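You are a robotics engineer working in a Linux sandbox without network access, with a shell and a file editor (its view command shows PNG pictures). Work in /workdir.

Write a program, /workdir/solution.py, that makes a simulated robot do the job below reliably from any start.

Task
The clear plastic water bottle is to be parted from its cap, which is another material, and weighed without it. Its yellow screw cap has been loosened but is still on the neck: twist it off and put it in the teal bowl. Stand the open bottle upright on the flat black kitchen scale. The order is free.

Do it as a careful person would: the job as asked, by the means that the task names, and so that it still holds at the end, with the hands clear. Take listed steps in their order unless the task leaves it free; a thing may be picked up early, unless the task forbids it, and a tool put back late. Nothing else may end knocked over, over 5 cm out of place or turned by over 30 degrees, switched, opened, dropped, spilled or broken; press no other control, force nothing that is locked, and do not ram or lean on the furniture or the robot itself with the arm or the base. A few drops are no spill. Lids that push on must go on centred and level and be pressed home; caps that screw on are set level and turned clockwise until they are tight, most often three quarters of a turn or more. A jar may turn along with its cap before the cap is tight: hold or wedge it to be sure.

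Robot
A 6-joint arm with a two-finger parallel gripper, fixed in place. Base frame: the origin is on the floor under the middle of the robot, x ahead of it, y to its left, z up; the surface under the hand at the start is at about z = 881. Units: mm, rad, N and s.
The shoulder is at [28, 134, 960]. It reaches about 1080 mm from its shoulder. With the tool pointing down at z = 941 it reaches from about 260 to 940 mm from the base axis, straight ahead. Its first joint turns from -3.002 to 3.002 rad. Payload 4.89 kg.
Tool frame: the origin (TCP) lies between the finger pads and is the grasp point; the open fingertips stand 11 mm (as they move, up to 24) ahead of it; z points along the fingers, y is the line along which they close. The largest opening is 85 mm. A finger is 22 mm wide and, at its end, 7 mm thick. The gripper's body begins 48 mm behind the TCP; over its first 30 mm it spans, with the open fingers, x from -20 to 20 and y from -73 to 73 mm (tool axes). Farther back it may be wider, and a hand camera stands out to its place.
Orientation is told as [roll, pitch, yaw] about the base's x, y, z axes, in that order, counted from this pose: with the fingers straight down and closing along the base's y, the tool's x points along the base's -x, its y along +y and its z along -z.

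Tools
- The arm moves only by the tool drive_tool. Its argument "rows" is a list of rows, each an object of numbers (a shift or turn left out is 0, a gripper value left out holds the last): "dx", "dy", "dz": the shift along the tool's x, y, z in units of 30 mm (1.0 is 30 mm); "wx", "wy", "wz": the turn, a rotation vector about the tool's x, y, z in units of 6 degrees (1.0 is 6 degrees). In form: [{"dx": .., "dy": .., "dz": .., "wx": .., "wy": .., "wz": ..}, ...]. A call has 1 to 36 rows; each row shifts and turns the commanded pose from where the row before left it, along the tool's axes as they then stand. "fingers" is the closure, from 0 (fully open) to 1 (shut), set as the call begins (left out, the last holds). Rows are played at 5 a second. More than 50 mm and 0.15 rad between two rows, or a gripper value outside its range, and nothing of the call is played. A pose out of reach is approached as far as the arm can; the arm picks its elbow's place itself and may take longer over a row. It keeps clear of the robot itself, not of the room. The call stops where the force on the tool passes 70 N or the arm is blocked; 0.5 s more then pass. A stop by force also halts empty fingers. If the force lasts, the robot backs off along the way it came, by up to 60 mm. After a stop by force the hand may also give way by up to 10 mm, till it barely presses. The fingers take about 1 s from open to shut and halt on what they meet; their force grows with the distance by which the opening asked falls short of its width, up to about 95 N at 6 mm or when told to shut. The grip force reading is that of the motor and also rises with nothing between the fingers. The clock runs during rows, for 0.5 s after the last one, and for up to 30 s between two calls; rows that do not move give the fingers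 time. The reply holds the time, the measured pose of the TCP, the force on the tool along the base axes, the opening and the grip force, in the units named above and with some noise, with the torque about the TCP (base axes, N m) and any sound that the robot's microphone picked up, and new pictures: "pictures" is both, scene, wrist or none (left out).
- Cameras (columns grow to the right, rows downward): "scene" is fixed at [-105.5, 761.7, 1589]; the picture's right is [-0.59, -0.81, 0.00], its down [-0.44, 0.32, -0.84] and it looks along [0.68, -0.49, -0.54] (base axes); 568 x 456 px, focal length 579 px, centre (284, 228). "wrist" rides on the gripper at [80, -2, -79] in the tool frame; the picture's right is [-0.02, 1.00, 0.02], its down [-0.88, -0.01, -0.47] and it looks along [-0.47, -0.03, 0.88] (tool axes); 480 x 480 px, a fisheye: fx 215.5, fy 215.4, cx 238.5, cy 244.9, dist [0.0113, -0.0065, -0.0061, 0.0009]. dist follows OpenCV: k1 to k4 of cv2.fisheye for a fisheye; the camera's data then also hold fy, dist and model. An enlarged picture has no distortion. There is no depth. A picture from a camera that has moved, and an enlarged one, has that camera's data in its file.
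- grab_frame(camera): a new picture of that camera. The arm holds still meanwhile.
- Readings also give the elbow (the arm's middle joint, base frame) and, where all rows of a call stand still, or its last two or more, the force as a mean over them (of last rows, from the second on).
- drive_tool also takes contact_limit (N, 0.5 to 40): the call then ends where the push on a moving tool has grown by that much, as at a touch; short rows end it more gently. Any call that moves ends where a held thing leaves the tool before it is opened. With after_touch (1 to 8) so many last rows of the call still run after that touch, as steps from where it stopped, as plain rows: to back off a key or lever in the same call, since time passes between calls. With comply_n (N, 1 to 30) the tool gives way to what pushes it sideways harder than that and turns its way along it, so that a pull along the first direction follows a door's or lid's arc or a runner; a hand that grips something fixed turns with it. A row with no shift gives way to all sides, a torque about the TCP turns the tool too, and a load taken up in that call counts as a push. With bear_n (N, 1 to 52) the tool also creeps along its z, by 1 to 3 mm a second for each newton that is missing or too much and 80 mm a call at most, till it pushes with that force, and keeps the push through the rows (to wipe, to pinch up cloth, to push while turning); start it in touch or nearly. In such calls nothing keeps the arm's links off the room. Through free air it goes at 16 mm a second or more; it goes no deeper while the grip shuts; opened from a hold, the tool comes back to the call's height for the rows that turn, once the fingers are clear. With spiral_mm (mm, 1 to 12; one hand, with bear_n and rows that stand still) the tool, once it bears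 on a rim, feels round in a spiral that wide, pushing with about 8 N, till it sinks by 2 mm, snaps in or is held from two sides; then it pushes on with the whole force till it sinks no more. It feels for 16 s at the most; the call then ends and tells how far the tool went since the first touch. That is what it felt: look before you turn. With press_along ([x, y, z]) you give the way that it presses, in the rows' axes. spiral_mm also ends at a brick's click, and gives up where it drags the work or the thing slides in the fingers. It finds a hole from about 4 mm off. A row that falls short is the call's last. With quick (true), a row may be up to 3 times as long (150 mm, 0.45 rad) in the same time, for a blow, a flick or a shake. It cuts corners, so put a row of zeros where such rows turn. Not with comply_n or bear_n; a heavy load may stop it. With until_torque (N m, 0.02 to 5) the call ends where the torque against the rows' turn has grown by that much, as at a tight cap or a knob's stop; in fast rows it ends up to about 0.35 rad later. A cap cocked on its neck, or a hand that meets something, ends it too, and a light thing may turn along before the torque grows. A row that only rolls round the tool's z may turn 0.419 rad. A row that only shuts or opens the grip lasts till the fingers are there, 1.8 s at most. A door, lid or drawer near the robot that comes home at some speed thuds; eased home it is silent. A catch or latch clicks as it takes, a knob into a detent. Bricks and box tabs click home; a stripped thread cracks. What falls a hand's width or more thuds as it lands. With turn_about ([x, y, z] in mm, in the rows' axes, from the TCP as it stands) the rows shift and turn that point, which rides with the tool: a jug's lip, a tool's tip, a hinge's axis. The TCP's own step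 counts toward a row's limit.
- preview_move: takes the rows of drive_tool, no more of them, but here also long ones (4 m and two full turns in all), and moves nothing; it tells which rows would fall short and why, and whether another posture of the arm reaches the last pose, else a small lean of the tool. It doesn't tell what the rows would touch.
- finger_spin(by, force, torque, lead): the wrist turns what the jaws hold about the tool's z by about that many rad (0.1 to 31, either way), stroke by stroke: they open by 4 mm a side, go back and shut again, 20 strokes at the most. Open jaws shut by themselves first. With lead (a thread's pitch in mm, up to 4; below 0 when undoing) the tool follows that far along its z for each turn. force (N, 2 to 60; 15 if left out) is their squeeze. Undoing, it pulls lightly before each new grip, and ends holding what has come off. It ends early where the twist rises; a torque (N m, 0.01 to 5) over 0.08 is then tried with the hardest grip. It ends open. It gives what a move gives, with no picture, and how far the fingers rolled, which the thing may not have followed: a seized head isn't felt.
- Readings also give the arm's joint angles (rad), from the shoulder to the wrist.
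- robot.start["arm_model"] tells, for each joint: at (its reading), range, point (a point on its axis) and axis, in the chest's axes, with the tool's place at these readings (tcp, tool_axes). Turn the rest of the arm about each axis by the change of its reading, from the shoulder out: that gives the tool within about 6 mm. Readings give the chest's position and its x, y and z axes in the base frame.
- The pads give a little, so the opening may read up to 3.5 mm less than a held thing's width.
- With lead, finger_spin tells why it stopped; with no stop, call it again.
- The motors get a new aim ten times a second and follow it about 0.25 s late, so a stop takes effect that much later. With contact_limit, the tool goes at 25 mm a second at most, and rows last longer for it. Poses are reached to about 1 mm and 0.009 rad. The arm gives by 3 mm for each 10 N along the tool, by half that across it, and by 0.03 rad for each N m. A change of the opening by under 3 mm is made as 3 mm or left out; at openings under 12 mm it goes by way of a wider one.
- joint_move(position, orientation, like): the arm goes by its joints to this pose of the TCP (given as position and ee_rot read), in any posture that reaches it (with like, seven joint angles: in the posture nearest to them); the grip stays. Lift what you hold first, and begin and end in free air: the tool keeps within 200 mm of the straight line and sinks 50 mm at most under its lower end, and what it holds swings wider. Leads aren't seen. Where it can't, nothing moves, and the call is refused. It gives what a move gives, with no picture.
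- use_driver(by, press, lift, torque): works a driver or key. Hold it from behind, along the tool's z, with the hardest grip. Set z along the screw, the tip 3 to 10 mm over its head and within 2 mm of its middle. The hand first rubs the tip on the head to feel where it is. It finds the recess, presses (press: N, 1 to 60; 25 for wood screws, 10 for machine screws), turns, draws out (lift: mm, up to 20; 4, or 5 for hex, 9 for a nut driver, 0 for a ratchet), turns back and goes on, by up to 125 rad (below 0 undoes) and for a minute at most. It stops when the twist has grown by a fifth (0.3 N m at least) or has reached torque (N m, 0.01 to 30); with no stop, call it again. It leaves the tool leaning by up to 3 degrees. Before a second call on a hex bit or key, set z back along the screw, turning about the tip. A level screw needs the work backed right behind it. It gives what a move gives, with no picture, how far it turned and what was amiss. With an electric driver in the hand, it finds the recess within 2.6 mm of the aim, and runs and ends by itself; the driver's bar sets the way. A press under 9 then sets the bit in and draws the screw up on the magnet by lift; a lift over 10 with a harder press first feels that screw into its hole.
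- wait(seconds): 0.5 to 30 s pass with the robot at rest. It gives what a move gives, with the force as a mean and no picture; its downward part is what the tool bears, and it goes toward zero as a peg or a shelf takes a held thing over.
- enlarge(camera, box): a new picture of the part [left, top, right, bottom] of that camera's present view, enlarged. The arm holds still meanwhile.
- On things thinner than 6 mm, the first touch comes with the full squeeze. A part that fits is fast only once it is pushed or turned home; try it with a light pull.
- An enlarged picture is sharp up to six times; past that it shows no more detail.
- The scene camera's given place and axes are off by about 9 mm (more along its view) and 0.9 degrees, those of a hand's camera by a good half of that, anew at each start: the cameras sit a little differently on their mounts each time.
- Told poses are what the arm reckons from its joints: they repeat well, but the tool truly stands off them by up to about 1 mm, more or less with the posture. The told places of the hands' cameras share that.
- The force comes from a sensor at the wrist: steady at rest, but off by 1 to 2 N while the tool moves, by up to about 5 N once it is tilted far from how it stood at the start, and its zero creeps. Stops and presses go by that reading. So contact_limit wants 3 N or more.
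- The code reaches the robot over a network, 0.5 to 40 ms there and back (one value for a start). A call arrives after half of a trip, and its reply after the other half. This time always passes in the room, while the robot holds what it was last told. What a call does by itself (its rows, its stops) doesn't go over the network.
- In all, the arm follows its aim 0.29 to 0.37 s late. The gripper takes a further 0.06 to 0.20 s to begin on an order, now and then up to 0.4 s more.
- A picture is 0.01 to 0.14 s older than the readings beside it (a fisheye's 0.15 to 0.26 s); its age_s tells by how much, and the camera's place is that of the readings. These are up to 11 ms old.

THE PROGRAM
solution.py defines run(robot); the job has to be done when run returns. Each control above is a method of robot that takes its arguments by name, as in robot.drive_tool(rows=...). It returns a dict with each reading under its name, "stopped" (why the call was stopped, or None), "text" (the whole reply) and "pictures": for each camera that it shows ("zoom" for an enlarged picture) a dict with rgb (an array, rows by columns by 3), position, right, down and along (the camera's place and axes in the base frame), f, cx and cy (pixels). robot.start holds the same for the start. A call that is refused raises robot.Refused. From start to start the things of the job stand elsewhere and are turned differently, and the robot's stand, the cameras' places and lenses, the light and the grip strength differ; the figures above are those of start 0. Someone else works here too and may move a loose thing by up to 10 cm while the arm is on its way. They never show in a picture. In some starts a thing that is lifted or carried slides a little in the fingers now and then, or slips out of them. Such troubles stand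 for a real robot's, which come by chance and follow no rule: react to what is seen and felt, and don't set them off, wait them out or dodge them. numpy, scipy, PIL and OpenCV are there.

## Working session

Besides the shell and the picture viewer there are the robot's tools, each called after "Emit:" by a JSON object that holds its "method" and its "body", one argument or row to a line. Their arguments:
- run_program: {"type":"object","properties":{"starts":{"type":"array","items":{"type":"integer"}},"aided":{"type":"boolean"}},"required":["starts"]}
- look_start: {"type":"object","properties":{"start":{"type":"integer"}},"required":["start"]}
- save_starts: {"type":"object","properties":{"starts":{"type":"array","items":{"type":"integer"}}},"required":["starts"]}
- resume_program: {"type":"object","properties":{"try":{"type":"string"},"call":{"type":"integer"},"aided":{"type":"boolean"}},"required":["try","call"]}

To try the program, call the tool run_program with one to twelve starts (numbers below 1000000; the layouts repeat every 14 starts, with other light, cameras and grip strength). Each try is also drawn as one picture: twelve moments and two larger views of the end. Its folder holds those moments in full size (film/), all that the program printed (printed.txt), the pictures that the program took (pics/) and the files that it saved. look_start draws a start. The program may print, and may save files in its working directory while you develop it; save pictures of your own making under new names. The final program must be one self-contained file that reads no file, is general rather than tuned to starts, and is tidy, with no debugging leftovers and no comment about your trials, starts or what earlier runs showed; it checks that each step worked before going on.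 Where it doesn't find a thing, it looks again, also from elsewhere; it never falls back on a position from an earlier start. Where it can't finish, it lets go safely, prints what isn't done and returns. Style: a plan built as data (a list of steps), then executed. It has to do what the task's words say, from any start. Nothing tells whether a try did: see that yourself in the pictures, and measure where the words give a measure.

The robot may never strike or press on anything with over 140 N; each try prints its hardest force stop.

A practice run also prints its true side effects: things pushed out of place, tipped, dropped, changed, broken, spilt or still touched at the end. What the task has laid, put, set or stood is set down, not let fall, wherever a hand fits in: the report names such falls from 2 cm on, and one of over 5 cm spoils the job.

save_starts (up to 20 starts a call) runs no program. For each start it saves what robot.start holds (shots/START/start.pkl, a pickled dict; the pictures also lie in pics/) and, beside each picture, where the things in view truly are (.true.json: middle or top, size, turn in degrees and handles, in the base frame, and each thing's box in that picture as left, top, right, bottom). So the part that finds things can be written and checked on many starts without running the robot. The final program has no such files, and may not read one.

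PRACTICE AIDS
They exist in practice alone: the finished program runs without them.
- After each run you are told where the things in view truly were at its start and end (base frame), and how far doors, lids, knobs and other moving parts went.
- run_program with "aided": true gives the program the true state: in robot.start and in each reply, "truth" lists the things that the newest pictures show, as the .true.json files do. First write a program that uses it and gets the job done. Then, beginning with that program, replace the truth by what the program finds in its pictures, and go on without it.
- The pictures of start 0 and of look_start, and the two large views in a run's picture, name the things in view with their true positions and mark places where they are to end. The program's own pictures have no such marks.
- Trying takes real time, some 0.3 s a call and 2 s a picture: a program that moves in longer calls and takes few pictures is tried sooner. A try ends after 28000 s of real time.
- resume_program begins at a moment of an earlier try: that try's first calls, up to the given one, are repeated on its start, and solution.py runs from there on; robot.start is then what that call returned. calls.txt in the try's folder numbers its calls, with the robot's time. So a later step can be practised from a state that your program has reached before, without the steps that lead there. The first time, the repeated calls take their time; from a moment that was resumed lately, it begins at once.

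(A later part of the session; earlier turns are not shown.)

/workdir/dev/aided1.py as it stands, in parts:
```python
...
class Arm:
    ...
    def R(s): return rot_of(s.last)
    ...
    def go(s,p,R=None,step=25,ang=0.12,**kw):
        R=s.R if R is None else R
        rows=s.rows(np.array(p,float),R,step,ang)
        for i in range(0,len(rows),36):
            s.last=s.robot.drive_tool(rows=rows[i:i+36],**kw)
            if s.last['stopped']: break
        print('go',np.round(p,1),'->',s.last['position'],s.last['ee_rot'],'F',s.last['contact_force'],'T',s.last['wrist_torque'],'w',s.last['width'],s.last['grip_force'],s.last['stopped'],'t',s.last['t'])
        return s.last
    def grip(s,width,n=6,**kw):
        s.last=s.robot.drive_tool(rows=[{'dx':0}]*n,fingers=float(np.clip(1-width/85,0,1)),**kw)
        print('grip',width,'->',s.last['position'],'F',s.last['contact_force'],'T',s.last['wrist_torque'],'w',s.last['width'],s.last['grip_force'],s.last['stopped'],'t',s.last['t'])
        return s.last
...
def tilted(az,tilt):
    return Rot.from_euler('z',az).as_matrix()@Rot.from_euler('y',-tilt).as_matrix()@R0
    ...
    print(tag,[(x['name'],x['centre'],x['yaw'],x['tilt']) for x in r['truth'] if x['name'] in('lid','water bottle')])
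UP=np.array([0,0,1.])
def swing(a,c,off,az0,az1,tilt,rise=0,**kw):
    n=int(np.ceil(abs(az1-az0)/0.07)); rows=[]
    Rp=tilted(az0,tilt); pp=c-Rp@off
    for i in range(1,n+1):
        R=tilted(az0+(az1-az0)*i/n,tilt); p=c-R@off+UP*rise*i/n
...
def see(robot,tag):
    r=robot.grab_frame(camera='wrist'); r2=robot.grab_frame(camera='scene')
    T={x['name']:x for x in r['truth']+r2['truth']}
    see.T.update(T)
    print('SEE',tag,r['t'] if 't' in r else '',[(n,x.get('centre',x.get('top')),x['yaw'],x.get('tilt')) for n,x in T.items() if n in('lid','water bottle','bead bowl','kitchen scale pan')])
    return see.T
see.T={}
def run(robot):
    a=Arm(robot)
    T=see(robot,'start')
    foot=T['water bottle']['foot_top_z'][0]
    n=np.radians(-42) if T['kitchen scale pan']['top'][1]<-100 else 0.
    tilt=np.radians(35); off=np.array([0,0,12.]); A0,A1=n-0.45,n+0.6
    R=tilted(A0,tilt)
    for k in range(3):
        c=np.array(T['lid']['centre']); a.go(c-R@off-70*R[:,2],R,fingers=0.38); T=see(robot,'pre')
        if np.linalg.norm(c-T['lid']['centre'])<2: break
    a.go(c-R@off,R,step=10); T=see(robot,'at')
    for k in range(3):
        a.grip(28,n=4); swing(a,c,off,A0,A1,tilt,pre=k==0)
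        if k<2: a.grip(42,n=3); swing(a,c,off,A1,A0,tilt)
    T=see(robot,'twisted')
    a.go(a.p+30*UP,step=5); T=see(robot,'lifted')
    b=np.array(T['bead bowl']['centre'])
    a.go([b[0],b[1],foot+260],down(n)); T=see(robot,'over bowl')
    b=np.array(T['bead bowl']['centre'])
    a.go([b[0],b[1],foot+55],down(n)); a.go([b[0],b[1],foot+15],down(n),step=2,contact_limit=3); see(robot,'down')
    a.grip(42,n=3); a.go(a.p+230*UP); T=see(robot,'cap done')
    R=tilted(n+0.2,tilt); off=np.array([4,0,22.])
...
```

Emit:
{"method": "run_program", "body": {
  "starts": [13,3],
  "aided": true
}}

```text
start 13: the program ran to its end; ended at 61 s after 66 calls; force stops 0; side effects: water bottle/cap is still touched; picture: runs/008_start13/film.png
truly, at the start (base frame, mm): lid middle [579.0, 448.0, 1096.0], turned 18.0 degrees; bead bowl middle [500.0, 298.0, 904.0], turned 146.0 degrees; water bottle middle [579.0, 448.0, 990.0], turned 18.0 degrees; kitchen scale pan top [545.0, 130.0, 901.0], turned -99.0 degrees; stapler arm middle [436.0, -19.0, 924.0], turned to -0.0 degrees (shut 0.0, open 9.0)
truly, at the end (base frame, mm): lid middle [578.0, 449.0, 1124.0], turned 161.0 degrees; bead bowl middle [500.0, 298.0, 904.0], turned 146.0 degrees; water bottle middle [578.0, 450.0, 990.0], turned 159.0 degrees; kitchen scale pan top [545.0, 130.0, 901.0], turned -99.0 degrees; jar lid middle [649.0, 363.0, 967.0], turned -84.0 degrees; bead jar middle [649.0, 363.0, 927.0], turned -84.0 degrees; water glass middle [482.0, 547.0, 931.0], turned -53.0 degrees; kitchen scale middle [527.0, 133.0, 892.0], turned -99.0 degrees
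truly, parts that move: stapler arm turns from 0 (shut) to 9 (open) degrees: -0 at the start, -0 to -0 on the way, -0 at the end; kitchen scale tare button slides from 0 (shut) to 2 (open) mm: -0 at the start, -0 to -0 on the way, -0 at the end

start 3: the program ran to its end; ended at 41 s after 50 calls; force stops 0; side effects: water bottle/cap is still touched; picture: runs/008_start3/film.png
truly, at the start (base frame, mm): lid middle [510.0, 586.0, 1098.0], turned -90.0 degrees; bead bowl middle [386.0, 371.0, 906.0], turned -173.0 degrees; water bottle middle [510.0, 586.0, 992.0], turned -90.0 degrees; kitchen scale pan top [485.0, 197.0, 903.0], turned -71.0 degrees; kitchen scale tare button middle [405.0, 111.0, 904.0], slid to -0.0 (shut 0.0, open 2.0); kitchen scale middle [468.0, 191.0, 894.0], turned -71.0 degrees; stapler arm middle [374.0, -10.0, 927.0], turned to -0.0 degrees (shut 0.0, open 9.0); stapler middle [372.0, -10.0, 901.0], turned 5.0 degrees
truly, at the end (base frame, mm): lid middle [510.0, 586.0, 1135.0], turned -89.0 degrees; bead bowl middle [386.0, 371.0, 906.0], turned -173.0 degrees; water bottle middle [510.0, 586.0, 992.0], turned -90.0 degrees; kitchen scale pan top [485.0, 197.0, 903.0], turned -71.0 degrees; jar lid middle [553.0, 489.0, 969.0], turned -115.0 degrees; bead jar middle [553.0, 489.0, 929.0], turned -115.0 degrees; water glass middle [363.0, 531.0, 933.0], turned 3.0 degrees
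truly, parts that move: kitchen scale tare button slides from 0 (shut) to 2 (open) mm: -0 at the start, -0 to -0 on the way, -0 at the end; stapler arm turns from 0 (shut) to 9 (open) degrees: -0 at the start, -0 to -0 on the way, -0 at the end
```

```bash
cd /workdir; for d in runs/008*; do echo $d; cat $(find $d -name log.txt) | grep -v "^go"; done
```

```text
runs/008_start13
grip 27 -> [579.0, 447.6, 1113.6] F [0.5, 0.5, 0.6] T [-0.02, 0.0, 0.02] w 31.3 20.3 None t 9.8
gripped [([578.0, 447.0, 1096.0], 18.0, 0), ([579.0, 448.0, 990.0], 18.0, 0)] [579.0, 447.6, 1113.6] -0.606 F [0.7, 0.3, 0.8] Tz 0.02 31.3 19.9
   > mean force: [0.48, 0.33, 4.62]
roll 5 [([578.0, 448.0, 1096.0], 54.0, 0), ([578.0, 448.0, 990.0], 51.0, 0)] [578.9, 447.4, 1113.6] 0.024 F [-0.2, 0.1, 4.2] Tz -0.02 31.3 19.8
   > mean force: [0.08, 0.68, 9.06]
roll 10 [([579.0, 448.0, 1096.0], 89.0, 0), ([579.0, 448.0, 990.0], 87.0, 0)] [579.5, 447.3, 1113.8] 0.651 F [0.8, -0.1, 9.4] Tz -0.04 31.3 20.4
   > mean force: [-0.63, -0.14, 14.13]
roll 15 [([579.0, 448.0, 1096.0], 125.0, 0), ([579.0, 448.0, 990.0], 122.0, 0)] [579.5, 447.5, 1113.6] 1.272 F [0.6, 0.1, 16.1] Tz -0.09 31.3 19.7
   > mean force: [-0.14, 0.1, 19.37]
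roll 20 [([579.0, 448.0, 1096.0], 160.0, 0), ([579.0, 448.0, 990.0], 157.0, 0)] [579.6, 447.3, 1112.6] 1.904 F [0.0, 0.5, 19.8] Tz -0.12 31.3 20.1
pull [([579.0, 448.0, 1096.0], 160.0, 0), ([579.0, 448.0, 990.0], 157.0, 0)] [579.5, 447.4, 1112.5] 1.903 F [1.1, -0.7, 17.6] Tz -0.05 31.3 20.2
pull [([579.0, 448.0, 1096.0], 161.0, 0), ([579.0, 448.0, 990.0], 158.0, 0)] [579.5, 447.6, 1112.5] 1.901 F [1.0, -0.5, 17.9] Tz -0.06 31.3 20.1
pull [([579.0, 448.0, 1096.0], 161.0, 0), ([579.0, 448.0, 990.0], 158.0, 0)] [579.6, 447.6, 1112.4] 1.901 F [-0.5, 0.5, 16.0] Tz -0.1 31.3 20.3
pull [([579.0, 448.0, 1096.0], 161.0, 0), ([579.0, 448.0, 990.0], 158.0, 0)] [579.6, 447.6, 1112.4] 1.902 F [-0.8, 0.7, 16.2] Tz -0.04 31.3 20.3
pull [([579.0, 448.0, 1096.0], 161.0, 0), ([579.0, 448.0, 990.0], 158.0, 0)] [579.6, 447.5, 1112.3] 1.904 F [-0.6, 0.8, 14.0] Tz -0.02 31.3 20.1
pull [([579.0, 448.0, 1096.0], 161.0, 0), ([579.0, 448.0, 990.0], 158.0, 0)] [579.6, 447.5, 1112.3] 1.902 F [-0.7, 0.5, 14.0] Tz -0.06 31.3 19.7
pull [([579.0, 448.0, 1096.0], 161.0, 0), ([579.0, 448.0, 990.0], 158.0, 0)] [579.6, 447.4, 1112.2] 1.904 F [1.0, -0.8, 11.9] Tz 0.02 31.3 20.3
pull [([579.0, 448.0, 1096.0], 160.0, 0), ([579.0, 448.0, 990.0], 158.0, 0)] [579.6, 447.3, 1112.1] 1.904 F [1.1, -0.9, 11.7] Tz 0.0 31.3 19.7
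pull [([579.0, 448.0, 1096.0], 160.0, 0), ([579.0, 448.0, 990.0], 158.0, 0)] [579.6, 447.2, 1112.2] 1.902 F [1.1, -0.8, 10.3] Tz -0.01 31.3 19.9
pull [([579.0, 448.0, 1096.0], 160.0, 0), ([579.0, 448.0, 990.0], 158.0, 0)] [579.6, 447.2, 1112.2] 1.902 F [0.6, -0.8, 10.7] Tz 0.0 31.3 19.6
pull [([579.0, 448.0, 1096.0], 160.0, 0), ([579.0, 448.0, 990.0], 158.0, 0)] [579.5, 447.1, 1112.2] 1.902 F [1.1, -0.2, 7.9] Tz -0.02 31.3 20.3
pull [([579.0, 448.0, 1096.0], 160.0, 0), ([579.0, 448.0, 990.0], 158.0, 0)] [579.6, 447.2, 1112.2] 1.902 F [1.0, -0.3, 8.4] Tz -0.01 31.3 19.8
pull [([579.0, 448.0, 1096.0], 161.0, 0), ([579.0, 448.0, 990.0], 159.0, 0)] [579.5, 447.3, 1112.2] 1.902 F [0.8, -0.2, 6.1] Tz -0.01 31.3 19.9
pull [([578.0, 448.0, 1096.0], 161.0, 0), ([579.0, 448.0, 990.0], 159.0, 0)] [579.5, 447.3, 1112.2] 1.904 F [0.8, -0.3, 6.4] Tz 0.0 31.3 19.6
lifted [([578.0, 449.0, 1124.0], 161.0, 0), ([578.0, 450.0, 990.0], 159.0, 0)] [579.0, 447.4, 1139.7] 1.904 F [0.2, 0.1, -0.7] Tz 0.0 31.3 20.1
runs/008_start3
grip 27 -> [510.3, 586.0, 1116.4] F [-0.2, 0.0, 0.5] T [-0.02, -0.03, 0.01] w 31.3 35.5 None t 8.6
gripped [([510.0, 586.0, 1098.0], -90.0, 0), ([510.0, 586.0, 992.0], -90.0, 0)] [510.3, 586.0, 1116.4] -0.597 F [0.0, 0.0, 0.5] Tz 0.01 31.3 35.6
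pull [([510.0, 586.0, 1098.0], -89.0, 0), ([510.0, 586.0, 992.0], -90.0, 0)] [510.3, 586.0, 1116.4] -0.597 F [0.0, 0.1, 0.2] Tz 0.01 31.3 35.2
pull [([510.0, 586.0, 1098.0], -89.0, 0), ([510.0, 586.0, 992.0], -90.0, 0)] [510.3, 586.0, 1117.8] -0.595 F [0.2, 0.2, 0.0] Tz 0.01 31.3 35.9
pull [([510.0, 586.0, 1099.0], -89.0, 0), ([510.0, 586.0, 992.0], -90.0, 0)] [510.3, 586.0, 1117.6] -0.595 F [-0.1, 0.0, 0.1] Tz 0.0 31.3 35.3
pull [([510.0, 586.0, 1100.0], -89.0, 0), ([510.0, 586.0, 992.0], -90.0, 0)] [510.1, 585.6, 1118.4] -0.595 F [0.1, 0.1, 0.0] Tz 0.0 31.3 36.2
pull [([510.0, 586.0, 1100.0], -89.0, 0), ([510.0, 586.0, 992.0], -90.0, 0)] [510.2, 585.6, 1118.4] -0.595 F [0.0, 0.0, 0.3] Tz 0.0 31.3 35.7
pull [([510.0, 586.0, 1101.0], -89.0, 0), ([510.0, 586.0, 992.0], -90.0, 0)] [510.3, 585.8, 1119.4] -0.595 F [0.1, 0.4, -0.2] Tz 0.0 31.3 35.7
pull [([510.0, 586.0, 1101.0], -89.0, 0), ([510.0, 586.0, 992.0], -90.0, 0)] [510.3, 585.8, 1119.4] -0.595 F [0.3, -0.1, 0.0] Tz 0.01 31.3 35.6
pull [([510.0, 586.0, 1102.0], -89.0, 0), ([510.0, 586.0, 992.0], -90.0, 0)] [510.1, 586.0, 1120.5] -0.595 F [0.1, -0.3, 0.1] Tz 0.01 31.3 35.6
pull [([510.0, 586.0, 1102.0], -89.0, 0), ([510.0, 586.0, 992.0], -90.0, 0)] [510.1, 586.0, 1120.4] -0.595 F [0.1, 0.0, -0.1] Tz 0.0 31.3 35.3
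pull [([510.0, 586.0, 1103.0], -89.0, 0), ([510.0, 586.0, 992.0], -90.0, 0)] [510.1, 585.9, 1121.5] -0.595 F [0.2, -0.1, 0.0] Tz 0.0 31.3 35.3
pull [([510.0, 586.0, 1103.0], -89.0, 0), ([510.0, 586.0, 992.0], -90.0, 0)] [510.1, 585.9, 1121.5] -0.595 F [0.2, 0.0, -0.1] Tz 0.0 31.3 35.8
pull [([510.0, 586.0, 1104.0], -89.0, 0), ([510.0, 586.0, 992.0], -90.0, 0)] [510.1, 585.8, 1122.2] -0.595 F [0.0, 0.1, -0.6] Tz 0.0 31.3 35.8
pull [([510.0, 586.0, 1104.0], -89.0, 0), ([510.0, 586.0, 992.0], -90.0, 0)] [510.1, 585.8, 1122.2] -0.595 F [0.0, 0.1, -0.2] Tz 0.01 31.3 35.7
pull [([510.0, 586.0, 1105.0], -89.0, 0), ([510.0, 586.0, 992.0], -90.0, 0)] [510.1, 586.0, 1123.4] -0.595 F [0.0, 0.1, -0.2] Tz 0.01 31.3 35.5
lifted [([510.0, 586.0, 1135.0], -89.0, 0), ([510.0, 586.0, 992.0], -90.0, 0)] [510.2, 585.9, 1153.2] -0.595 F [-0.2, 0.0, -0.4] Tz -0.01 31.3 36.2
```

```bash
cd /workdir
python3 - <<'E'
s=open('dev/aided1.py').read()
s=s.replace("UP=np.array([0,0,1.])","""UP=np.array([0,0,1.])
LOG=open('log.txt','w')
def print(*a):
    LOG.write(' '.join(map(str,a))+'\\n'); LOG.flush()""")
s=s.replace("""        a.grip(28,n=4); swing(a,c,off,A0,A1,tilt,pre=k==0)
        if k<2: a.grip(42,n=3); swing(a,c,off,A1,A0,tilt)""","""        a.grip(27,n=4); a.go(c-R@off+(k+2)*UP,R); see(robot,'raised'); swing(a,c,off,A0,A1,tilt); see(robot,'stroke')
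        if k<2: a.go(c-tilted(A1,tilt)@off); a.grip(42,n=3); swing(a,c,off,A1,A0,tilt)""")
s=s.replace("r2=robot.grab_frame(camera='scene')","r2={'truth':[]}")
s=s.replace("see.T={}","see.T={}").replace("    T=see(robot,'start')","    see.T.update({x['name']:x for x in robot.start['truth']}); T=see(robot,'start')")
open('solution.py','w').write(s); open('dev/aided2.py','w').write(s)
E
```

```text
(no output)
```

Emit:
{"method": "run_program", "body": {
  "starts": [0,1,3,4,5,6,7,8,10,11],
  "aided": true
}}

```text
start 0: the program ran to its end; ended at 87 s after 61 calls; force stops 0; side effects: none; picture: runs/009_start0/film.png
truly, at the start (base frame, mm): lid middle [622.0, 581.0, 1094.0], turned -92.0 degrees; bead bowl middle [410.0, 343.0, 901.0], turned 119.0 degrees; water bottle middle [622.0, 581.0, 987.0], turned -92.0 degrees; kitchen scale pan top [551.0, 139.0, 899.0], turned -106.0 degrees; kitchen scale tare button middle [436.0, 115.0, 900.0], slid to -0.0 (shut 0.0, open 2.0); jar lid middle [578.0, 373.0, 965.0], turned -38.0 degrees; kitchen scale middle [534.0, 144.0, 890.0], turned -106.0 degrees; bead jar middle [578.0, 373.0, 925.0], turned -38.0 degrees
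truly, at the end (base frame, mm): lid middle [407.0, 347.0, 894.0], turned 47.0 degrees; bead bowl middle [410.0, 344.0, 901.0], turned 118.0 degrees; water bottle middle [552.0, 136.0, 1005.0], turned -92.0 degrees; kitchen scale pan top [551.0, 139.0, 899.0], turned -106.0 degrees; kitchen scale tare button middle [436.0, 115.0, 900.0], slid to -0.0 (shut 0.0, open 2.0); kitchen scale middle [534.0, 144.0, 890.0], turned -106.0 degrees; stapler arm middle [457.0, -56.0, 922.0], turned to -0.0 degrees (shut 0.0, open 9.0); hole punch lever middle [607.0, -59.0, 939.0], turned to -0.0 degrees (shut 0.0, open 16.0); jar lid middle [578.0, 373.0, 965.0], turned -38.0 degrees; stapler middle [456.0, -56.0, 897.0], turned -33.0 degrees; hole punch middle [617.0, -57.0, 900.0], turned -76.0 degrees; bead jar middle [578.0, 373.0, 925.0], turned -38.0 degrees
truly, parts that move: kitchen scale tare button slides from 0 (shut) to 2 (open) mm: -0 at the start, -0 to -0 on the way, -0 at the end; left supply cupboard door turns from 0 (shut) to 108 (open) degrees: 0 at the start, 0 to 0 on the way, 0 at the end; stapler arm turns from 0 (shut) to 9 (open) degrees: -0 at the start, -0 to -0 on the way, -0 at the end; hole punch lever turns from 0 (shut) to 16 (open) degrees: -0 at the start, -0 to -0 on the way, -0 at the end

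start 1: the program ran to its end; ended at 83 s after 61 calls; force stops 0; side effects: water bottle/cap on the floor; picture: runs/009_start1/film.png
truly, at the start (base frame, mm): lid middle [665.0, 509.0, 1092.0], turned 148.0 degrees; bead bowl middle [391.0, 364.0, 900.0], turned -168.0 degrees; water bottle middle [665.0, 509.0, 985.0], turned 148.0 degrees; kitchen scale pan top [505.0, 168.0, 897.0], turned -77.0 degrees
truly, at the end (base frame, mm): bead bowl middle [391.0, 364.0, 900.0], turned -168.0 degrees; water bottle middle [502.0, 167.0, 1003.0], turned 146.0 degrees; kitchen scale tare button middle [416.0, 91.0, 898.0], slid to -0.0 (shut 0.0, open 2.0); kitchen scale middle [487.0, 164.0, 888.0], turned -77.0 degrees; jar lid middle [516.0, 366.0, 963.0], turned -97.0 degrees; stapler arm middle [440.0, -39.0, 920.0], turned to -0.0 degrees (shut 0.0, open 9.0); bead jar middle [516.0, 366.0, 923.0], turned -97.0 degrees; hole punch lever middle [642.0, -11.0, 937.0], turned to -0.0 degrees (shut 0.0, open 16.0); stapler middle [439.0, -39.0, 895.0], turned -24.0 degrees; hole punch middle [652.0, -13.0, 898.0], turned -102.0 degrees; water glass middle [439.0, 500.0, 927.0], turned 45.0 degrees
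truly, parts that move: kitchen scale tare button slides from 0 (shut) to 2 (open) mm: -0 at the start, -0 to -0 on the way, -0 at the end; left supply cupboard door turns from 0 (shut) to 108 (open) degrees: 0 at the start, 0 to 0 on the way, 0 at the end; stapler arm turns from 0 (shut) to 9 (open) degrees: -0 at the start, -0 to -0 on the way, -0 at the end; hole punch lever turns from 0 (shut) to 16 (open) degrees: -0 at the start, -0 to -0 on the way, -0 at the end

start 3: the program ran to its end; ended at 88 s after 61 calls; force stops 0; side effects: water bottle/cap on the floor; bead bowl was pushed out of place; bead bowl was dropped, not set down; picture: runs/009_start3/film.png
truly, at the start (base frame, mm): lid middle [510.0, 586.0, 1098.0], turned -90.0 degrees; bead bowl middle [386.0, 371.0, 906.0], turned -173.0 degrees; water bottle middle [510.0, 586.0, 992.0], turned -90.0 degrees; kitchen scale pan top [485.0, 197.0, 903.0], turned -71.0 degrees; kitchen scale tare button middle [405.0, 111.0, 904.0], slid to -0.0 (shut 0.0, open 2.0); kitchen scale middle [468.0, 191.0, 894.0], turned -71.0 degrees; stapler arm middle [374.0, -10.0, 927.0], turned to -0.0 degrees (shut 0.0, open 9.0); stapler middle [372.0, -10.0, 901.0], turned 5.0 degrees
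truly, at the end (base frame, mm): bead bowl middle [464.0, 494.0, 906.0], turned 57.0 degrees; water bottle middle [482.0, 198.0, 1010.0], turned -92.0 degrees; kitchen scale tare button middle [405.0, 111.0, 904.0], slid to -0.0 (shut 0.0, open 2.0); kitchen scale middle [468.0, 191.0, 894.0], turned -71.0 degrees; stapler arm middle [374.0, -10.0, 927.0], turned to -0.0 degrees (shut 0.0, open 9.0); hole punch lever middle [578.0, 12.0, 943.0], turned to -0.0 degrees (shut 0.0, open 16.0); stapler middle [372.0, -10.0, 901.0], turned 5.0 degrees; hole punch middle [587.0, 17.0, 904.0], turned -60.0 degrees; jar lid middle [585.0, 477.0, 969.0], turned -119.0 degrees; bead jar middle [585.0, 477.0, 929.0], turned -119.0 degrees; water glass middle [360.0, 536.0, 933.0], turned 5.0 degrees
truly, parts that move: kitchen scale tare button slides from 0 (shut) to 2 (open) mm: -0 at the start, -0 to -0 on the way, -0 at the end; stapler arm turns from 0 (shut) to 9 (open) degrees: -0 at the start, -0 to -0 on the way, -0 at the end; left supply cupboard door turns from 0 (shut) to 108 (open) degrees: 0 at the start, 0 to 0 on the way, 0 at the end; hole punch lever turns from 0 (shut) to 16 (open) degrees: -0 at the start, -0 to -0 on the way, -0 at the end

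start 4: the program ran to its end; ended at 85 s after 61 calls; force stops 0; side effects: none; picture: runs/009_start4/film.png
truly, at the start (base frame, mm): lid middle [593.0, 585.0, 1083.0], turned 81.0 degrees; bead bowl middle [512.0, 428.0, 891.0], turned 69.0 degrees; water bottle middle [593.0, 585.0, 977.0], turned 81.0 degrees; kitchen scale pan top [560.0, 272.0, 888.0], turned -82.0 degrees; stapler arm middle [423.0, 83.0, 912.0], turned to -0.0 degrees (shut 0.0, open 9.0); stapler middle [422.0, 83.0, 886.0], turned -21.0 degrees; kitchen scale tare button middle [464.0, 202.0, 889.0], slid to -0.0 (shut 0.0, open 2.0); hole punch lever middle [603.0, 90.0, 928.0], turned to -0.0 degrees (shut 0.0, open 16.0)
truly, at the end (base frame, mm): lid middle [506.0, 426.0, 884.0], turned -130.0 degrees; bead bowl middle [512.0, 428.0, 891.0], turned 69.0 degrees; water bottle middle [559.0, 272.0, 995.0], turned 80.0 degrees; kitchen scale tare button middle [464.0, 202.0, 889.0], slid to -0.0 (shut 0.0, open 2.0); kitchen scale middle [542.0, 269.0, 879.0], turned -82.0 degrees; hole punch lever middle [603.0, 90.0, 928.0], turned to -0.0 degrees (shut 0.0, open 16.0); stapler arm middle [423.0, 83.0, 912.0], turned to -0.0 degrees (shut 0.0, open 9.0); jar lid middle [643.0, 463.0, 954.0], turned -131.0 degrees; stapler middle [422.0, 83.0, 886.0], turned -21.0 degrees; hole punch middle [613.0, 90.0, 889.0], turned -93.0 degrees; bead jar middle [643.0, 463.0, 914.0], turned -131.0 degrees; water glass middle [470.0, 602.0, 918.0], turned -10.0 degrees
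truly, parts that move: stapler arm turns from 0 (shut) to 9 (open) degrees: -0 at the start, -0 to -0 on the way, -0 at the end; kitchen scale tare button slides from 0 (shut) to 2 (open) mm: -0 at the start, -0 to -0 on the way, -0 at the end; hole punch lever turns from 0 (shut) to 16 (open) degrees: -0 at the start, -0 to -0 on the way, -0 at the end; left supply cupboard door turns from 0 (shut) to 108 (open) degrees: 0 at the start, 0 to 0 on the way, 0 at the end

start 5: the program ran to its end; ended at 90 s after 61 calls; force stops 0; side effects: none; picture: runs/009_start5/film.png
truly, at the start (base frame, mm): lid middle [729.0, 470.0, 1087.0], turned -54.0 degrees; bead bowl middle [468.0, 282.0, 895.0], turned 65.0 degrees; water bottle middle [729.0, 470.0, 980.0], turned -54.0 degrees; kitchen scale pan top [549.0, 86.0, 892.0], turned -98.0 degrees
truly, at the end (base frame, mm): lid middle [464.0, 282.0, 887.0], turned 77.0 degrees; bead bowl middle [468.0, 282.0, 895.0], turned 65.0 degrees; water bottle middle [550.0, 85.0, 998.0], turned 3.0 degrees; kitchen scale tare button middle [438.0, 47.0, 893.0], slid to -0.0 (shut 0.0, open 2.0); kitchen scale middle [531.0, 89.0, 883.0], turned -98.0 degrees; stapler arm middle [454.0, -95.0, 915.0], turned to -0.0 degrees (shut 0.0, open 9.0); stapler middle [453.0, -96.0, 890.0], turned 20.0 degrees; jar lid middle [578.0, 339.0, 958.0], turned -90.0 degrees; hole punch lever middle [600.0, -156.0, 932.0], turned to -0.0 degrees (shut 0.0, open 16.0); bead jar middle [578.0, 339.0, 918.0], turned -90.0 degrees; hole punch middle [610.0, -153.0, 893.0], turned -78.0 degrees; water glass middle [508.0, 394.0, 922.0], turned -16.0 degrees
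truly, parts that move: kitchen scale tare button slides from 0 (shut) to 2 (open) mm: -0 at the start, -0 to -0 on the way, -0 at the end; stapler arm turns from 0 (shut) to 9 (open) degrees: -0 at the start, -0 to -0 on the way, -0 at the end; left supply cupboard door turns from 0 (shut) to 108 (open) degrees: 0 at the start, 0 to 0 on the way, 0 at the end; hole punch lever turns from 0 (shut) to 16 (open) degrees: -0 at the start, -0 to -0 on the way, -0 at the end

start 6: the program ran to its end; ended at 86 s after 61 calls; force stops 0; side effects: none; picture: runs/009_start6/film.png
truly, at the start (base frame, mm): lid middle [601.0, 558.0, 1084.0], turned 17.0 degrees; bead bowl middle [444.0, 324.0, 892.0], turned -98.0 degrees; water bottle middle [601.0, 558.0, 978.0], turned 17.0 degrees; kitchen scale pan top [569.0, 116.0, 889.0], turned -80.0 degrees; stapler arm middle [418.0, -64.0, 912.0], turned to -0.0 degrees (shut 0.0, open 9.0); stapler middle [417.0, -64.0, 887.0], turned 10.0 degrees; kitchen scale tare button middle [476.0, 44.0, 890.0], slid to -0.0 (shut 0.0, open 2.0)
truly, at the end (base frame, mm): lid middle [438.0, 323.0, 885.0], turned 155.0 degrees; bead bowl middle [444.0, 323.0, 892.0], turned -98.0 degrees; water bottle middle [569.0, 115.0, 996.0], turned 75.0 degrees; kitchen scale pan top [569.0, 116.0, 889.0], turned -80.0 degrees; kitchen scale tare button middle [476.0, 44.0, 890.0], slid to -0.0 (shut 0.0, open 2.0); kitchen scale middle [551.0, 113.0, 880.0], turned -80.0 degrees; stapler arm middle [418.0, -64.0, 912.0], turned to -0.0 degrees (shut 0.0, open 9.0); hole punch lever middle [671.0, -69.0, 929.0], turned to -0.0 degrees (shut 0.0, open 16.0); stapler middle [417.0, -64.0, 887.0], turned 10.0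 degrees; hole punch middle [678.0, -77.0, 890.0], turned -137.0 degrees; jar lid middle [664.0, 389.0, 955.0], turned -143.0 degrees; bead jar middle [664.0, 389.0, 915.0], turned -143.0 degrees
truly, parts that move: stapler arm turns from 0 (shut) to 9 (open) degrees: -0 at the start, -0 to -0 on the way, -0 at the end; kitchen scale tare button slides from 0 (shut) to 2 (open) mm: -0 at the start, -0 to -0 on the way, -0 at the end; left supply cupboard door turns from 0 (shut) to 108 (open) degrees: 0 at the start, 0 to 0 on the way, 0 at the end; hole punch lever turns from 0 (shut) to 16 (open) degrees: -0 at the start, -0 to -0 on the way, -0 at the end

start 7: the program ran to its end; ended at 83 s after 61 calls; force stops 0; side effects: none; picture: runs/009_start7/film.png
truly, at the start (base frame, mm): lid middle [445.0, 675.0, 1093.0], turned 18.0 degrees; bead bowl middle [361.0, 424.0, 901.0], turned 123.0 degrees; water bottle middle [445.0, 675.0, 987.0], turned 18.0 degrees; kitchen scale pan top [535.0, 224.0, 898.0], turned -96.0 degrees
truly, at the end (base frame, mm): lid middle [360.0, 425.0, 894.0], turned 155.0 degrees; bead bowl middle [361.0, 424.0, 901.0], turned 123.0 degrees; water bottle middle [446.0, 676.0, 987.0], turned 23.0 degrees; kitchen scale pan top [535.0, 224.0, 898.0], turned -96.0 degrees; kitchen scale tare button middle [425.0, 181.0, 899.0], slid to -0.0 (shut 0.0, open 2.0); kitchen scale middle [517.0, 226.0, 889.0], turned -96.0 degrees; stapler arm middle [429.0, 4.0, 921.0], turned to -0.0 degrees (shut 0.0, open 9.0); hole punch lever middle [635.0, 13.0, 938.0], turned to -0.0 degrees (shut 0.0, open 16.0); stapler middle [427.0, 4.0, 896.0], turned -1.0 degrees; jar lid middle [618.0, 463.0, 964.0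], turned -108.0 degrees; hole punch middle [645.0, 16.0, 899.0], turned -72.0 degrees; bead jar middle [618.0, 463.0, 924.0], turned -108.0 degrees; water glass middle [435.0, 555.0, 928.0], turned 28.0 degrees
truly, parts that move: kitchen scale tare button slides from 0 (shut) to 2 (open) mm: -0 at the start, -0 to -0 on the way, -0 at the end; left supply cupboard door turns from 0 (shut) to 108 (open) degrees: 0 at the start, 0 to 0 on the way, 0 at the end; stapler arm turns from 0 (shut) to 9 (open) degrees: -0 at the start, -0 to -0 on the way, -0 at the end; hole punch lever turns from 0 (shut) to 16 (open) degrees: -0 at the start, -0 to -0 on the way, -0 at the end

start 8: the program ran to its end; ended at 88 s after 61 calls; force stops 0; side effects: none; picture: runs/009_start8/film.png
truly, at the start (base frame, mm): lid middle [664.0, 602.0, 1090.0], turned 126.0 degrees; bead bowl middle [417.0, 383.0, 898.0], turned 119.0 degrees; water bottle middle [664.0, 602.0, 984.0], turned 126.0 degrees; kitchen scale pan top [598.0, 194.0, 895.0], turned -80.0 degrees; stapler arm middle [456.0, -1.0, 919.0], turned to -0.0 degrees (shut 0.0, open 9.0); kitchen scale tare button middle [506.0, 121.0, 897.0], slid to -0.0 (shut 0.0, open 2.0); stapler middle [455.0, -1.0, 894.0], turned -13.0 degrees; kitchen scale middle [580.0, 191.0, 886.0], turned -80.0 degrees; hole punch lever middle [674.0, -35.0, 935.0], turned to -0.0 degrees (shut 0.0, open 16.0); hole punch middle [683.0, -30.0, 897.0], turned -55.0 degrees; jar lid middle [615.0, 382.0, 961.0], turned -107.0 degrees
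truly, at the end (base frame, mm): lid middle [412.0, 383.0, 891.0], turned -90.0 degrees; bead bowl middle [418.0, 383.0, 898.0], turned 119.0 degrees; water bottle middle [599.0, 193.0, 1002.0], turned 126.0 degrees; kitchen scale pan top [598.0, 194.0, 895.0], turned -80.0 degrees; kitchen scale tare button middle [506.0, 121.0, 897.0], slid to -0.0 (shut 0.0, open 2.0); kitchen scale middle [580.0, 191.0, 886.0], turned -80.0 degrees; jar lid middle [615.0, 382.0, 961.0], turned -107.0 degrees; stapler arm middle [456.0, -1.0, 919.0], turned to -0.0 degrees (shut 0.0, open 9.0); bead jar middle [615.0, 382.0, 921.0], turned -107.0 degrees; stapler middle [455.0, -1.0, 894.0], turned -13.0 degrees; hole punch lever middle [674.0, -35.0, 935.0], turned to -0.0 degrees (shut 0.0, open 16.0); hole punch middle [683.0, -30.0, 897.0], turned -55.0 degrees
truly, parts that move: stapler arm turns from 0 (shut) to 9 (open) degrees: -0 at the start, -0 to -0 on the way, -0 at the end; kitchen scale tare button slides from 0 (shut) to 2 (open) mm: -0 at the start, -0 to -0 on the way, -0 at the end; hole punch lever turns from 0 (shut) to 16 (open) degrees: -0 at the start, -0 to -0 on the way, -0 at the end; left supply cupboard door turns from 0 (shut) to 108 (open) degrees: 0 at the start, 0 to 0 on the way, 0 at the end

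start 10: the program ran to its end; ended at 90 s after 61 calls; force stops 0; side effects: water bottle tipped; water bottle was dropped, not set down; water bottle/cap was dropped, not set down; water bottle was let fall 84 cm into its place; picture: runs/009_start10/film.png
truly, at the start (base frame, mm): lid middle [853.0, -93.0, 1098.0], turned -139.0 degrees; bead bowl middle [548.0, 11.0, 906.0], turned -13.0 degrees; water bottle middle [853.0, -93.0, 992.0], turned -139.0 degrees; kitchen scale pan top [510.0, -246.0, 903.0], turned -145.0 degrees
truly, at the end (base frame, mm): bead bowl middle [569.0, -8.0, 906.0], turned -5.0 degrees; kitchen scale pan top [510.0, -246.0, 903.0], turned -145.0 degrees; kitchen scale tare button middle [406.0, -192.0, 904.0], slid to -0.0 (shut 0.0, open 2.0); stapler arm middle [343.0, -276.0, 926.0], turned to -0.0 degrees (shut 0.0, open 9.0); kitchen scale middle [500.0, -232.0, 894.0], turned -145.0 degrees; jar lid middle [654.0, -98.0, 969.0], turned -77.0 degrees; stapler middle [342.0, -275.0, 901.0], turned -73.0 degrees; hole punch lever middle [382.0, -420.0, 943.0], turned to -0.0 degrees (shut 0.0, open 16.0); bead jar middle [654.0, -98.0, 929.0], turned -77.0 degrees; hole punch middle [382.0, -431.0, 904.0], turned -179.0 degrees
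truly, parts that move: kitchen scale tare button slides from 0 (shut) to 2 (open) mm: -0 at the start, -0 to -0 on the way, -0 at the end; stapler arm turns from 0 (shut) to 9 (open) degrees: -0 at the start, -0 to -0 on the way, -0 at the end; left supply cupboard door turns from 0 (shut) to 108 (open) degrees: 0.3 at the start, 0 to 0.3 on the way, 0 at the end; hole punch lever turns from 0 (shut) to 16 (open) degrees: -0 at the start, -0 to -0 on the way, -0 at the end

start 11: the program ran to its end; ended at 84 s after 61 calls; force stops 0; side effects: water bottle was let fall 4 cm into its place; picture: runs/009_start11/film.png
truly, at the start (base frame, mm): lid middle [483.0, 614.0, 1097.0], turned 113.0 degrees; bead bowl middle [325.0, 359.0, 904.0], turned 153.0 degrees; water bottle middle [483.0, 614.0, 990.0], turned 113.0 degrees; kitchen scale pan top [479.0, 210.0, 902.0], turned -75.0 degrees; stapler arm middle [399.0, 24.0, 925.0], turned to -0.0 degrees (shut 0.0, open 9.0); stapler middle [397.0, 23.0, 900.0], turned 30.0 degrees; kitchen scale tare button middle [393.0, 130.0, 903.0], slid to -0.0 (shut 0.0, open 2.0); hole punch lever middle [621.0, -21.0, 942.0], turned to -0.0 degrees (shut 0.0, open 16.0)
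truly, at the end (base frame, mm): lid middle [323.0, 360.0, 897.0], turned -104.0 degrees; bead bowl middle [325.0, 360.0, 904.0], turned 153.0 degrees; water bottle middle [480.0, 613.0, 990.0], turned 176.0 degrees; kitchen scale pan top [479.0, 210.0, 902.0], turned -75.0 degrees; kitchen scale tare button middle [393.0, 130.0, 903.0], slid to -0.0 (shut 0.0, open 2.0); kitchen scale middle [462.0, 205.0, 893.0], turned -75.0 degrees; jar lid middle [516.0, 379.0, 968.0], turned -110.0 degrees; stapler arm middle [399.0, 24.0, 925.0], turned to -0.0 degrees (shut 0.0, open 9.0); bead jar middle [516.0, 379.0, 928.0], turned -110.0 degrees; stapler middle [397.0, 23.0, 900.0], turned 30.0 degrees; hole punch lever middle [621.0, -21.0, 942.0], turned to -0.0 degrees (shut 0.0, open 16.0); hole punch middle [629.0, -15.0, 903.0], turned -54.0 degrees
truly, parts that move: stapler arm turns from 0 (shut) to 9 (open) degrees: -0 at the start, -0 to -0 on the way, -0 at the end; kitchen scale tare button slides from 0 (shut) to 2 (open) mm: -0 at the start, -0 to -0 on the way, -0 at the end; hole punch lever turns from 0 (shut) to 16 (open) degrees: -0 at the start, -0 to -0 on the way, -0 at the end; left supply cupboard door turns from 0 (shut) to 108 (open) degrees: 0 at the start, 0 to 0 on the way, 0 at the end
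```

```bash
cd /workdir; cat > dev/brief.py <<'E'
import sys,re,ast
for l in open(sys.argv[1]):
    if l.startswith('SEE'):
        tag=l[4:l.index('[')].strip(); d={x[0]:x[1:] for x in ast.literal_eval(l[l.index('['):])}
        f=lambda k:(' '.join(str(int(v)) for v in d[k][0])+f' y{int(d[k][1])} t{d[k][2]}') if k in d else '-'
        print(f'  {tag}: L',f('lid'),'| B',f('water bottle'))
    elif l.startswith('go') or l.startswith('grip'):
        m=re.search(r'-> (\[.*?\]).* F \[.*, (.*?)\] T.* w (\S+) (\S+) (.*) t ',l)
        if m[5]!='None' or l.startswith('grip') and float(m[4])>1: print(l[:4],m[1],'Fz',m[2],'w',m[3],m[4],m[5][:110])
    elif l.startswith('swing'):
        if not l.strip().endswith('None'): print(l[:170].strip())
    else: print(l.strip()[:100])
E
for s in 1 7 11; do echo == $s; python3 dev/brief.py runs/009_start$s/log.txt | grep -v "raised\|start\|force on the tool"; done
```

```text
== 1
  pre: L 665 509 1092 y148 t0 | B 665 509 985 y148 t0
  at: L 665 509 1092 y148 t0 | B 665 509 985 y148 t0
grip [658.8, 511.8, 1102.4] Fz -0.3 w 31.2 17.6 None
  stroke: L 664 509 1094 y-149 t1 | B 664 510 985 y148 t0
  stroke: L 510 700 5 y174 t180 | B 665 505 986 y146 t2
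  stroke: L 510 700 5 y174 t180 | B 666 506 986 y146 t2
  twisted: L 510 700 5 y174 t180 | B 666 506 986 y146 t2
  lifted: L 510 700 5 y174 t180 | B 665 502 985 y146 t0
  over bowl: L 510 700 5 y174 t180 | B 665 502 985 y146 t0
  down: L 510 700 5 y174 t180 | B 665 502 985 y146 t0
  cap done: L 510 700 5 y174 t180 | B 665 502 985 y146 t0
  pre: L 510 700 5 y174 t180 | B 665 502 985 y146 t0
[0.4, -0.8, -0.1]
grip [656.0, 500.3, 1087.8] Fz -0.7 w 26.5 22.5 None
  gripped: L 510 700 5 y174 t180 | B 665 502 986 y146 t0
[0.5, -0.3, -5.7]
  up12: L 510 700 5 y174 t180 | B 665 502 997 y146 t0
  up: L 510 700 5 y174 t180 | B 664 502 1102 y146 t0
  carry: L 510 700 5 y174 t180 | B 611 390 1095 y147 t1
  carry: L 510 700 5 y174 t180 | B 556 279 1095 y146 t1
  carry: L 510 700 5 y174 t180 | B 505 167 1095 y146 t1
[0.8, -1.4, -4.2]
  set: L 510 700 5 y174 t180 | B 504 168 1004 y146 t1
  end: L 510 700 5 y174 t180 | B 502 167 1003 y146 t0
== 7
  pre: L 445 675 1093 y18 t0 | B 445 675 987 y18 t0
  at: L 445 675 1093 y18 t0 | B 445 675 987 y18 t0
grip [438.8, 678.8, 1102.5] Fz -0.6 w 31.1 20.6 None
  stroke: L 446 675 1096 y79 t0 | B 446 675 987 y19 t0
grip [438.6, 678.4, 1103.3] Fz -0.9 w 31.1 20.5 None
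  stroke: L 445 676 1096 y139 t1 | B 444 677 987 y21 t1
grip [438.5, 678.3, 1102.8] Fz -0.5 w 31.1 20.6 None
  stroke: L 446 675 1098 y-163 t1 | B 445 675 987 y21 t0
  twisted: L 446 675 1098 y-163 t1 | B 445 675 987 y21 t0
  lifted: L 446 676 1127 y-164 t1 | B 445 675 987 y21 t0
  over bowl: L 361 424 1128 y151 t35 | B 445 675 987 y21 t0
  down: L 362 425 902 y149 t38 | B 445 675 987 y21 t0
  cap done: L 360 425 894 y155 t0 | B 445 675 987 y21 t0
  pre: L 360 425 894 y155 t0 | B 445 675 987 y21 t0
[0.9, 1.6, 0.3]
grip [435.5, 672.8, 1088.5] Fz 0.6 w 26.9 53.3 None
  gripped: L 360 425 894 y155 t0 | B 445 675 987 y22 t0
[1.2, 1.1, -5.0]
  up12: L 360 425 894 y155 t0 | B 445 675 998 y22 t0
go [ [435.6, 673.1, 1152.0] Fz 0.0 w 14.0 0.0 stopped in row 5: the held thing left the tool; the commanded pose is now the measured one
  up: L 360 425 894 y155 t0 | B 446 676 987 y23 t0
  carry: L 360 425 894 y155 t0 | B 446 676 987 y23 t0
  carry: L 360 425 894 y155 t0 | B 446 676 987 y23 t0
  carry: L 360 425 894 y155 t0 | B 446 676 987 y23 t0
[1.1, 1.3, 0.2]
  set: L 360 425 894 y155 t0 | B 446 676 987 y23 t0
  end: L 360 425 894 y155 t0 | B 446 676 987 y23 t0
== 11
  pre: L 483 614 1097 y113 t0 | B 483 614 990 y113 t0
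  at: L 483 614 1097 y113 t0 | B 483 614 990 y113 t0
grip [477.1, 616.8, 1108.0] Fz 0.0 w 31.6 19.8 None
  stroke: L 482 614 1097 y173 t0 | B 482 613 990 y170 t0
grip [477.0, 616.6, 1106.6] Fz 0.0 w 31.2 23.4 None
  stroke: L 482 614 1101 y-126 t0 | B 482 615 990 y171 t0
grip [476.1, 617.5, 1106.3] Fz 0.6 w 30.8 18.0 None
  stroke: L 483 614 1101 y-66 t0 | B 482 614 990 y171 t0
  twisted: L 483 614 1101 y-66 t0 | B 482 614 990 y171 t0
  lifted: L 483 614 1131 y-66 t0 | B 482 614 990 y171 t0
  over bowl: L 325 359 1132 y-99 t37 | B 482 614 990 y171 t0
  down: L 326 358 906 y-99 t37 | B 482 614 990 y171 t0
  cap done: L 323 360 897 y-104 t0 | B 482 614 990 y171 t0
  pre: L 323 360 897 y-104 t0 | B 482 614 990 y171 t0
[-1.6, -1.8, 1.0]
grip [472.3, 611.9, 1092.0] Fz 1.4 w 26.7 62.1 None
  gripped: L 323 360 897 y-104 t0 | B 482 614 990 y171 t0
[-2.4, -1.1, -4.9]
  up12: L 323 360 897 y-104 t0 | B 483 614 1002 y171 t0
go [ [473.1, 611.6, 1167.8] Fz 0.7 w 14.0 0.1 stopped in row 6: the held thing left the tool; the commanded pose is now the measured one
  up: L 323 360 897 y-104 t0 | B 480 613 990 y176 t0
  carry: L 323 360 897 y-104 t0 | B 480 613 990 y176 t0
  carry: L 323 360 897 y-104 t0 | B 480 613 990 y176 t0
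  carry: L 323 360 897 y-104 t0 | B 480 613 990 y176 t0
[-1.9, -0.9, 1.1]
  set: L 323 360 897 y-104 t0 | B 480 613 990 y176 t0
  end: L 323 360 897 y-104 t0 | B 480 613 990 y176 t0
```

```bash
cd /workdir; for s in 3 10; do echo == $s; python3 dev/brief.py runs/009_start$s/log.txt | grep -v "start" | head -22; done; sed -n 5,14p runs/009_start1/log.txt | grep -v SEE | cut -c1-200; for s in 0 4 5 6 8; do echo == $s; python3 dev/brief.py runs/009_start$s/log.txt | grep "raised\|stroke\|up\|carry" | sed 's/L [0-9]* [0-9]* /L /; s/B [0-9]* [0-9]* /B /' | tr -d '\n'; echo; done
```

```text
== 3
  pre: L 510 586 1098 y-90 t0 | B 510 586 992 y-90 t0
  at: L 510 586 1098 y-90 t0 | B 510 586 992 y-90 t0
grip [503.9, 589.2, 1108.5] Fz 1.0 w 31.6 36.7 None
  raised: L 510 586 1098 y-89 t0 | B 510 586 992 y-90 t0
  stroke: L 509 586 1100 y-29 t0 | B 509 586 992 y-89 t0
grip [503.7, 588.1, 1108.3] Fz 0.8 w 31.3 36.1 None
  raised: L 509 587 1100 y-28 t0 | B 509 586 992 y-89 t0
  stroke: L 509 586 1100 y32 t0 | B 508 586 992 y-89 t0
grip [503.5, 588.9, 1108.4] Fz 0.7 w 31.3 36.0 None
  raised: L 510 586 1101 y32 t0 | B 510 586 992 y-89 t0
  stroke: L 509 586 1102 y89 t1 | B 510 586 992 y-89 t0
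  twisted: L 509 586 1102 y89 t1 | B 510 586 992 y-89 t0
  lifted: L 509 585 1132 y89 t1 | B 510 586 992 y-89 t0
  over bowl: L 385 371 1134 y59 t34 | B 510 586 992 y-89 t0
go [ [386.7, 370.7, 915.8] Fz 0.4 w 31.3 33.5 stopped in row 16: the force on the tool changed by as much as was asked; the commanded pose now lies on the r
  down: L 386 371 909 y56 t30 | B 510 586 992 y-89 t0
  cap done: L 385 368 1128 y57 t0 | B 510 586 992 y-89 t0
  pre: L 455 765 12 y-51 t0 | B 510 586 992 y-89 t0
[-1.3, -0.2, 1.7]
grip [501.3, 584.4, 1093.5] Fz 2.0 w 26.7 96.8 None
  gripped: L 455 765 12 y-51 t0 | B 510 586 992 y-89 t0
[-1.1, 0.0, -3.5]
== 10
  pre: L 853 -93 1098 y-139 t0 | B 853 -93 992 y-139 t0
  at: L 853 -93 1098 y-139 t0 | B 853 -93 992 y-139 t0
grip [850.5, -86.2, 1108.5] Fz 0.5 w 31.3 24.7 None
  raised: L 853 -93 1101 y-139 t0 | B 853 -93 992 y-139 t0
  stroke: L 853 -93 1100 y-79 t1 | B 850 -97 993 y-135 t3
grip [850.1, -86.4, 1108.2] Fz 0.7 w 31.3 30.5 None
  raised: L 856 -97 1098 y-146 t2 | B 853 -98 993 y-135 t2
  stroke: L 858 -93 1099 y-86 t2 | B 858 -95 994 y-76 t1
grip [850.4, -86.8, 1108.5] Fz 0.1 w 31.5 31.3 None
  raised: L 855 -99 1099 y-86 t1 | B 855 -98 993 y-76 t1
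  stroke: L 858 -93 1101 y-26 t1 | B 857 -93 995 y-17 t1
  twisted: L 858 -93 1101 y-26 t1 | B 857 -93 995 y-17 t1
  lifted: L 858 -93 1130 y-26 t1 | B 857 -93 1024 y-17 t1
  over bowl: L 550 8 1129 y-64 t35 | B 507 49 1041 y-52 t34
go [ [546.5, 11.8, 933.0] Fz 1.2 w 31.3 29.3 stopped in row 9: the force on the tool changed by as much as was asked; the commanded pose now lies on the ro
  down: L 550 9 918 y-128 t88 | B 471 79 914 y-124 t88
  cap done: L 215 292 37 y-124 t90 | B 302 234 37 y-123 t90
  pre: L 215 292 37 y-124 t90 | B 302 234 37 y-123 t90
[0.2, -0.3, 0.3]
  gripped: L 215 292 37 y-124 t90 | B 302 234 37 y-123 t90
[0.3, -0.1, -0.9]
  up12: L 215 292 37 y-124 t90 | B 302 234 37 y-123 t90
grip 27 -> [658.8, 511.8, 1102.4] F [0.0, -1.6, -0.3] T [0.16, -0.02, 0.14] w 31.2 17.6 None t 8.9
go [ 658.8  512.  1103.8] -> [659.3, 512.2, 1102.3] [-0.004, -0.613, -0.45] F [0.7, -1.1, -3.6] T [0.28, -0.12, 0.13] w 31.2 18.2 None t 9.7
swing [659.4, 504.9, 1103.6] [-0.005, -0.606, 0.6] [0.1, 0.2, -0.5] 31.2 17.6 None 
go [ 659.3  505.1 1101.8] -> [659.1, 504.8, 1102.5] [-0.005, -0.606, 0.598] F [0.1, -0.9, 0.9] T [0.05, -0.04, 0.0] w 31.2 17.4 None t 14.1
grip 42 -> [659.0, 505.3, 1101.4] F [0.1, -0.8, -0.7] T [0.09, -0.05, 0.02] w 42.5 0.2 None t 15.7
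swing [658.3, 512.6, 1101.9] [-0.01, -0.609, -0.447] [-0.3, -1.5, -0.7] 42.5 0.0 None 
grip 27 -> [658.1, 512.5, 1102.2] F [-0.1, -1.8, 0.2] T [0.09, 0.0, 0.08] w 27.5 0.3 None t 20.9
== 0
  raised: L 1094 y-92 t0 | B 987 y-92 t0  stroke: L 1096 y-32 t0 | B 987 y-92 t0  raised: L 1096 y-31 t0 | B 987 y-92 t0  stroke: L 1097 y29 t0 | B 987 y-92 t0  raised: L 1097 y29 t0 | B 987 y-92 t0  stroke: L 1097 y89 t0 | B 987 y-92 t0  up12: L 894 y47 t0 | B 987 y-92 t0  up: L 894 y47 t0 | B 1092 y-92 t0  carry: L 894 y47 t0 | B 1092 y-92 t0  carry: L 894 y47 t0 | B 1092 y-92 t1  carry: L 894 y47 t0 | B 1091 y-92 t1
== 4
  raised: L 1086 y81 t1 | B 977 y81 t0  stroke: L 1086 y140 t1 | B 977 y80 t0  raised: L 1087 y141 t0 | B 977 y80 t0  stroke: L 1087 y-159 t0 | B 977 y80 t0  raised: L 1089 y-160 t0 | B 977 y80 t0  stroke: L 1088 y-100 t0 | B 977 y80 t0  up12: L 884 y-130 t0 | B 989 y80 t0  up: L 884 y-130 t0 | B 1094 y80 t0  carry: L 884 y-130 t0 | B 1094 y80 t0  carry: L 884 y-130 t0 | B 1094 y80 t0  carry: L 884 y-130 t0 | B 1094 y80 t0
== 5
  raised: L 1087 y-55 t0 | B 981 y-54 t0  stroke: L 1087 y6 t0 | B 981 y3 t0  raised: L 1089 y5 t0 | B 981 y3 t0  stroke: L 1089 y63 t0 | B 980 y3 t0  raised: L 1090 y63 t0 | B 980 y3 t0  stroke: L 1090 y123 t1 | B 980 y3 t0  up12: L 887 y77 t0 | B 993 y3 t0  up: L 887 y77 t0 | B 1098 y3 t0  carry: L 887 y77 t0 | B 1097 y2 t0  carry: L 887 y77 t0 | B 1098 y3 t1  carry: L 887 y77 t0 | B 1097 y3 t0
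== 6
  raised: L 1084 y18 t0 | B 978 y17 t0  stroke: L 1084 y78 t0 | B 978 y75 t0  raised: L 1086 y82 t0 | B 978 y75 t0  stroke: L 1086 y143 t0 | B 978 y75 t0  raised: L 1088 y140 t1 | B 978 y75 t0  stroke: L 1089 y-160 t1 | B 978 y75 t0  up12: L 885 y155 t0 | B 989 y75 t0  up: L 885 y155 t0 | B 1095 y75 t0  carry: L 885 y155 t0 | B 1095 y75 t0  carry: L 885 y155 t0 | B 1094 y75 t0  carry: L 885 y155 t0 | B 1094 y75 t0
== 8
  raised: L 1091 y127 t0 | B 984 y126 t0  stroke: L 1092 y-173 t0 | B 984 y126 t0  raised: L 1093 y-175 t1 | B 984 y126 t0  stroke: L 1093 y-115 t0 | B 984 y126 t0  raised: L 1094 y-116 t0 | B 984 y126 t0  stroke: L 1094 y-56 t0 | B 984 y126 t0  up12: L 891 y-90 t0 | B 995 y126 t0  up: L 891 y-90 t0 | B 1101 y126 t0  carry: L 891 y-90 t0 | B 1102 y126 t1  carry: L 891 y-90 t0 | B 1100 y126 t0  carry: L 891 y-90 t0 | B 1100 y126 t0
```

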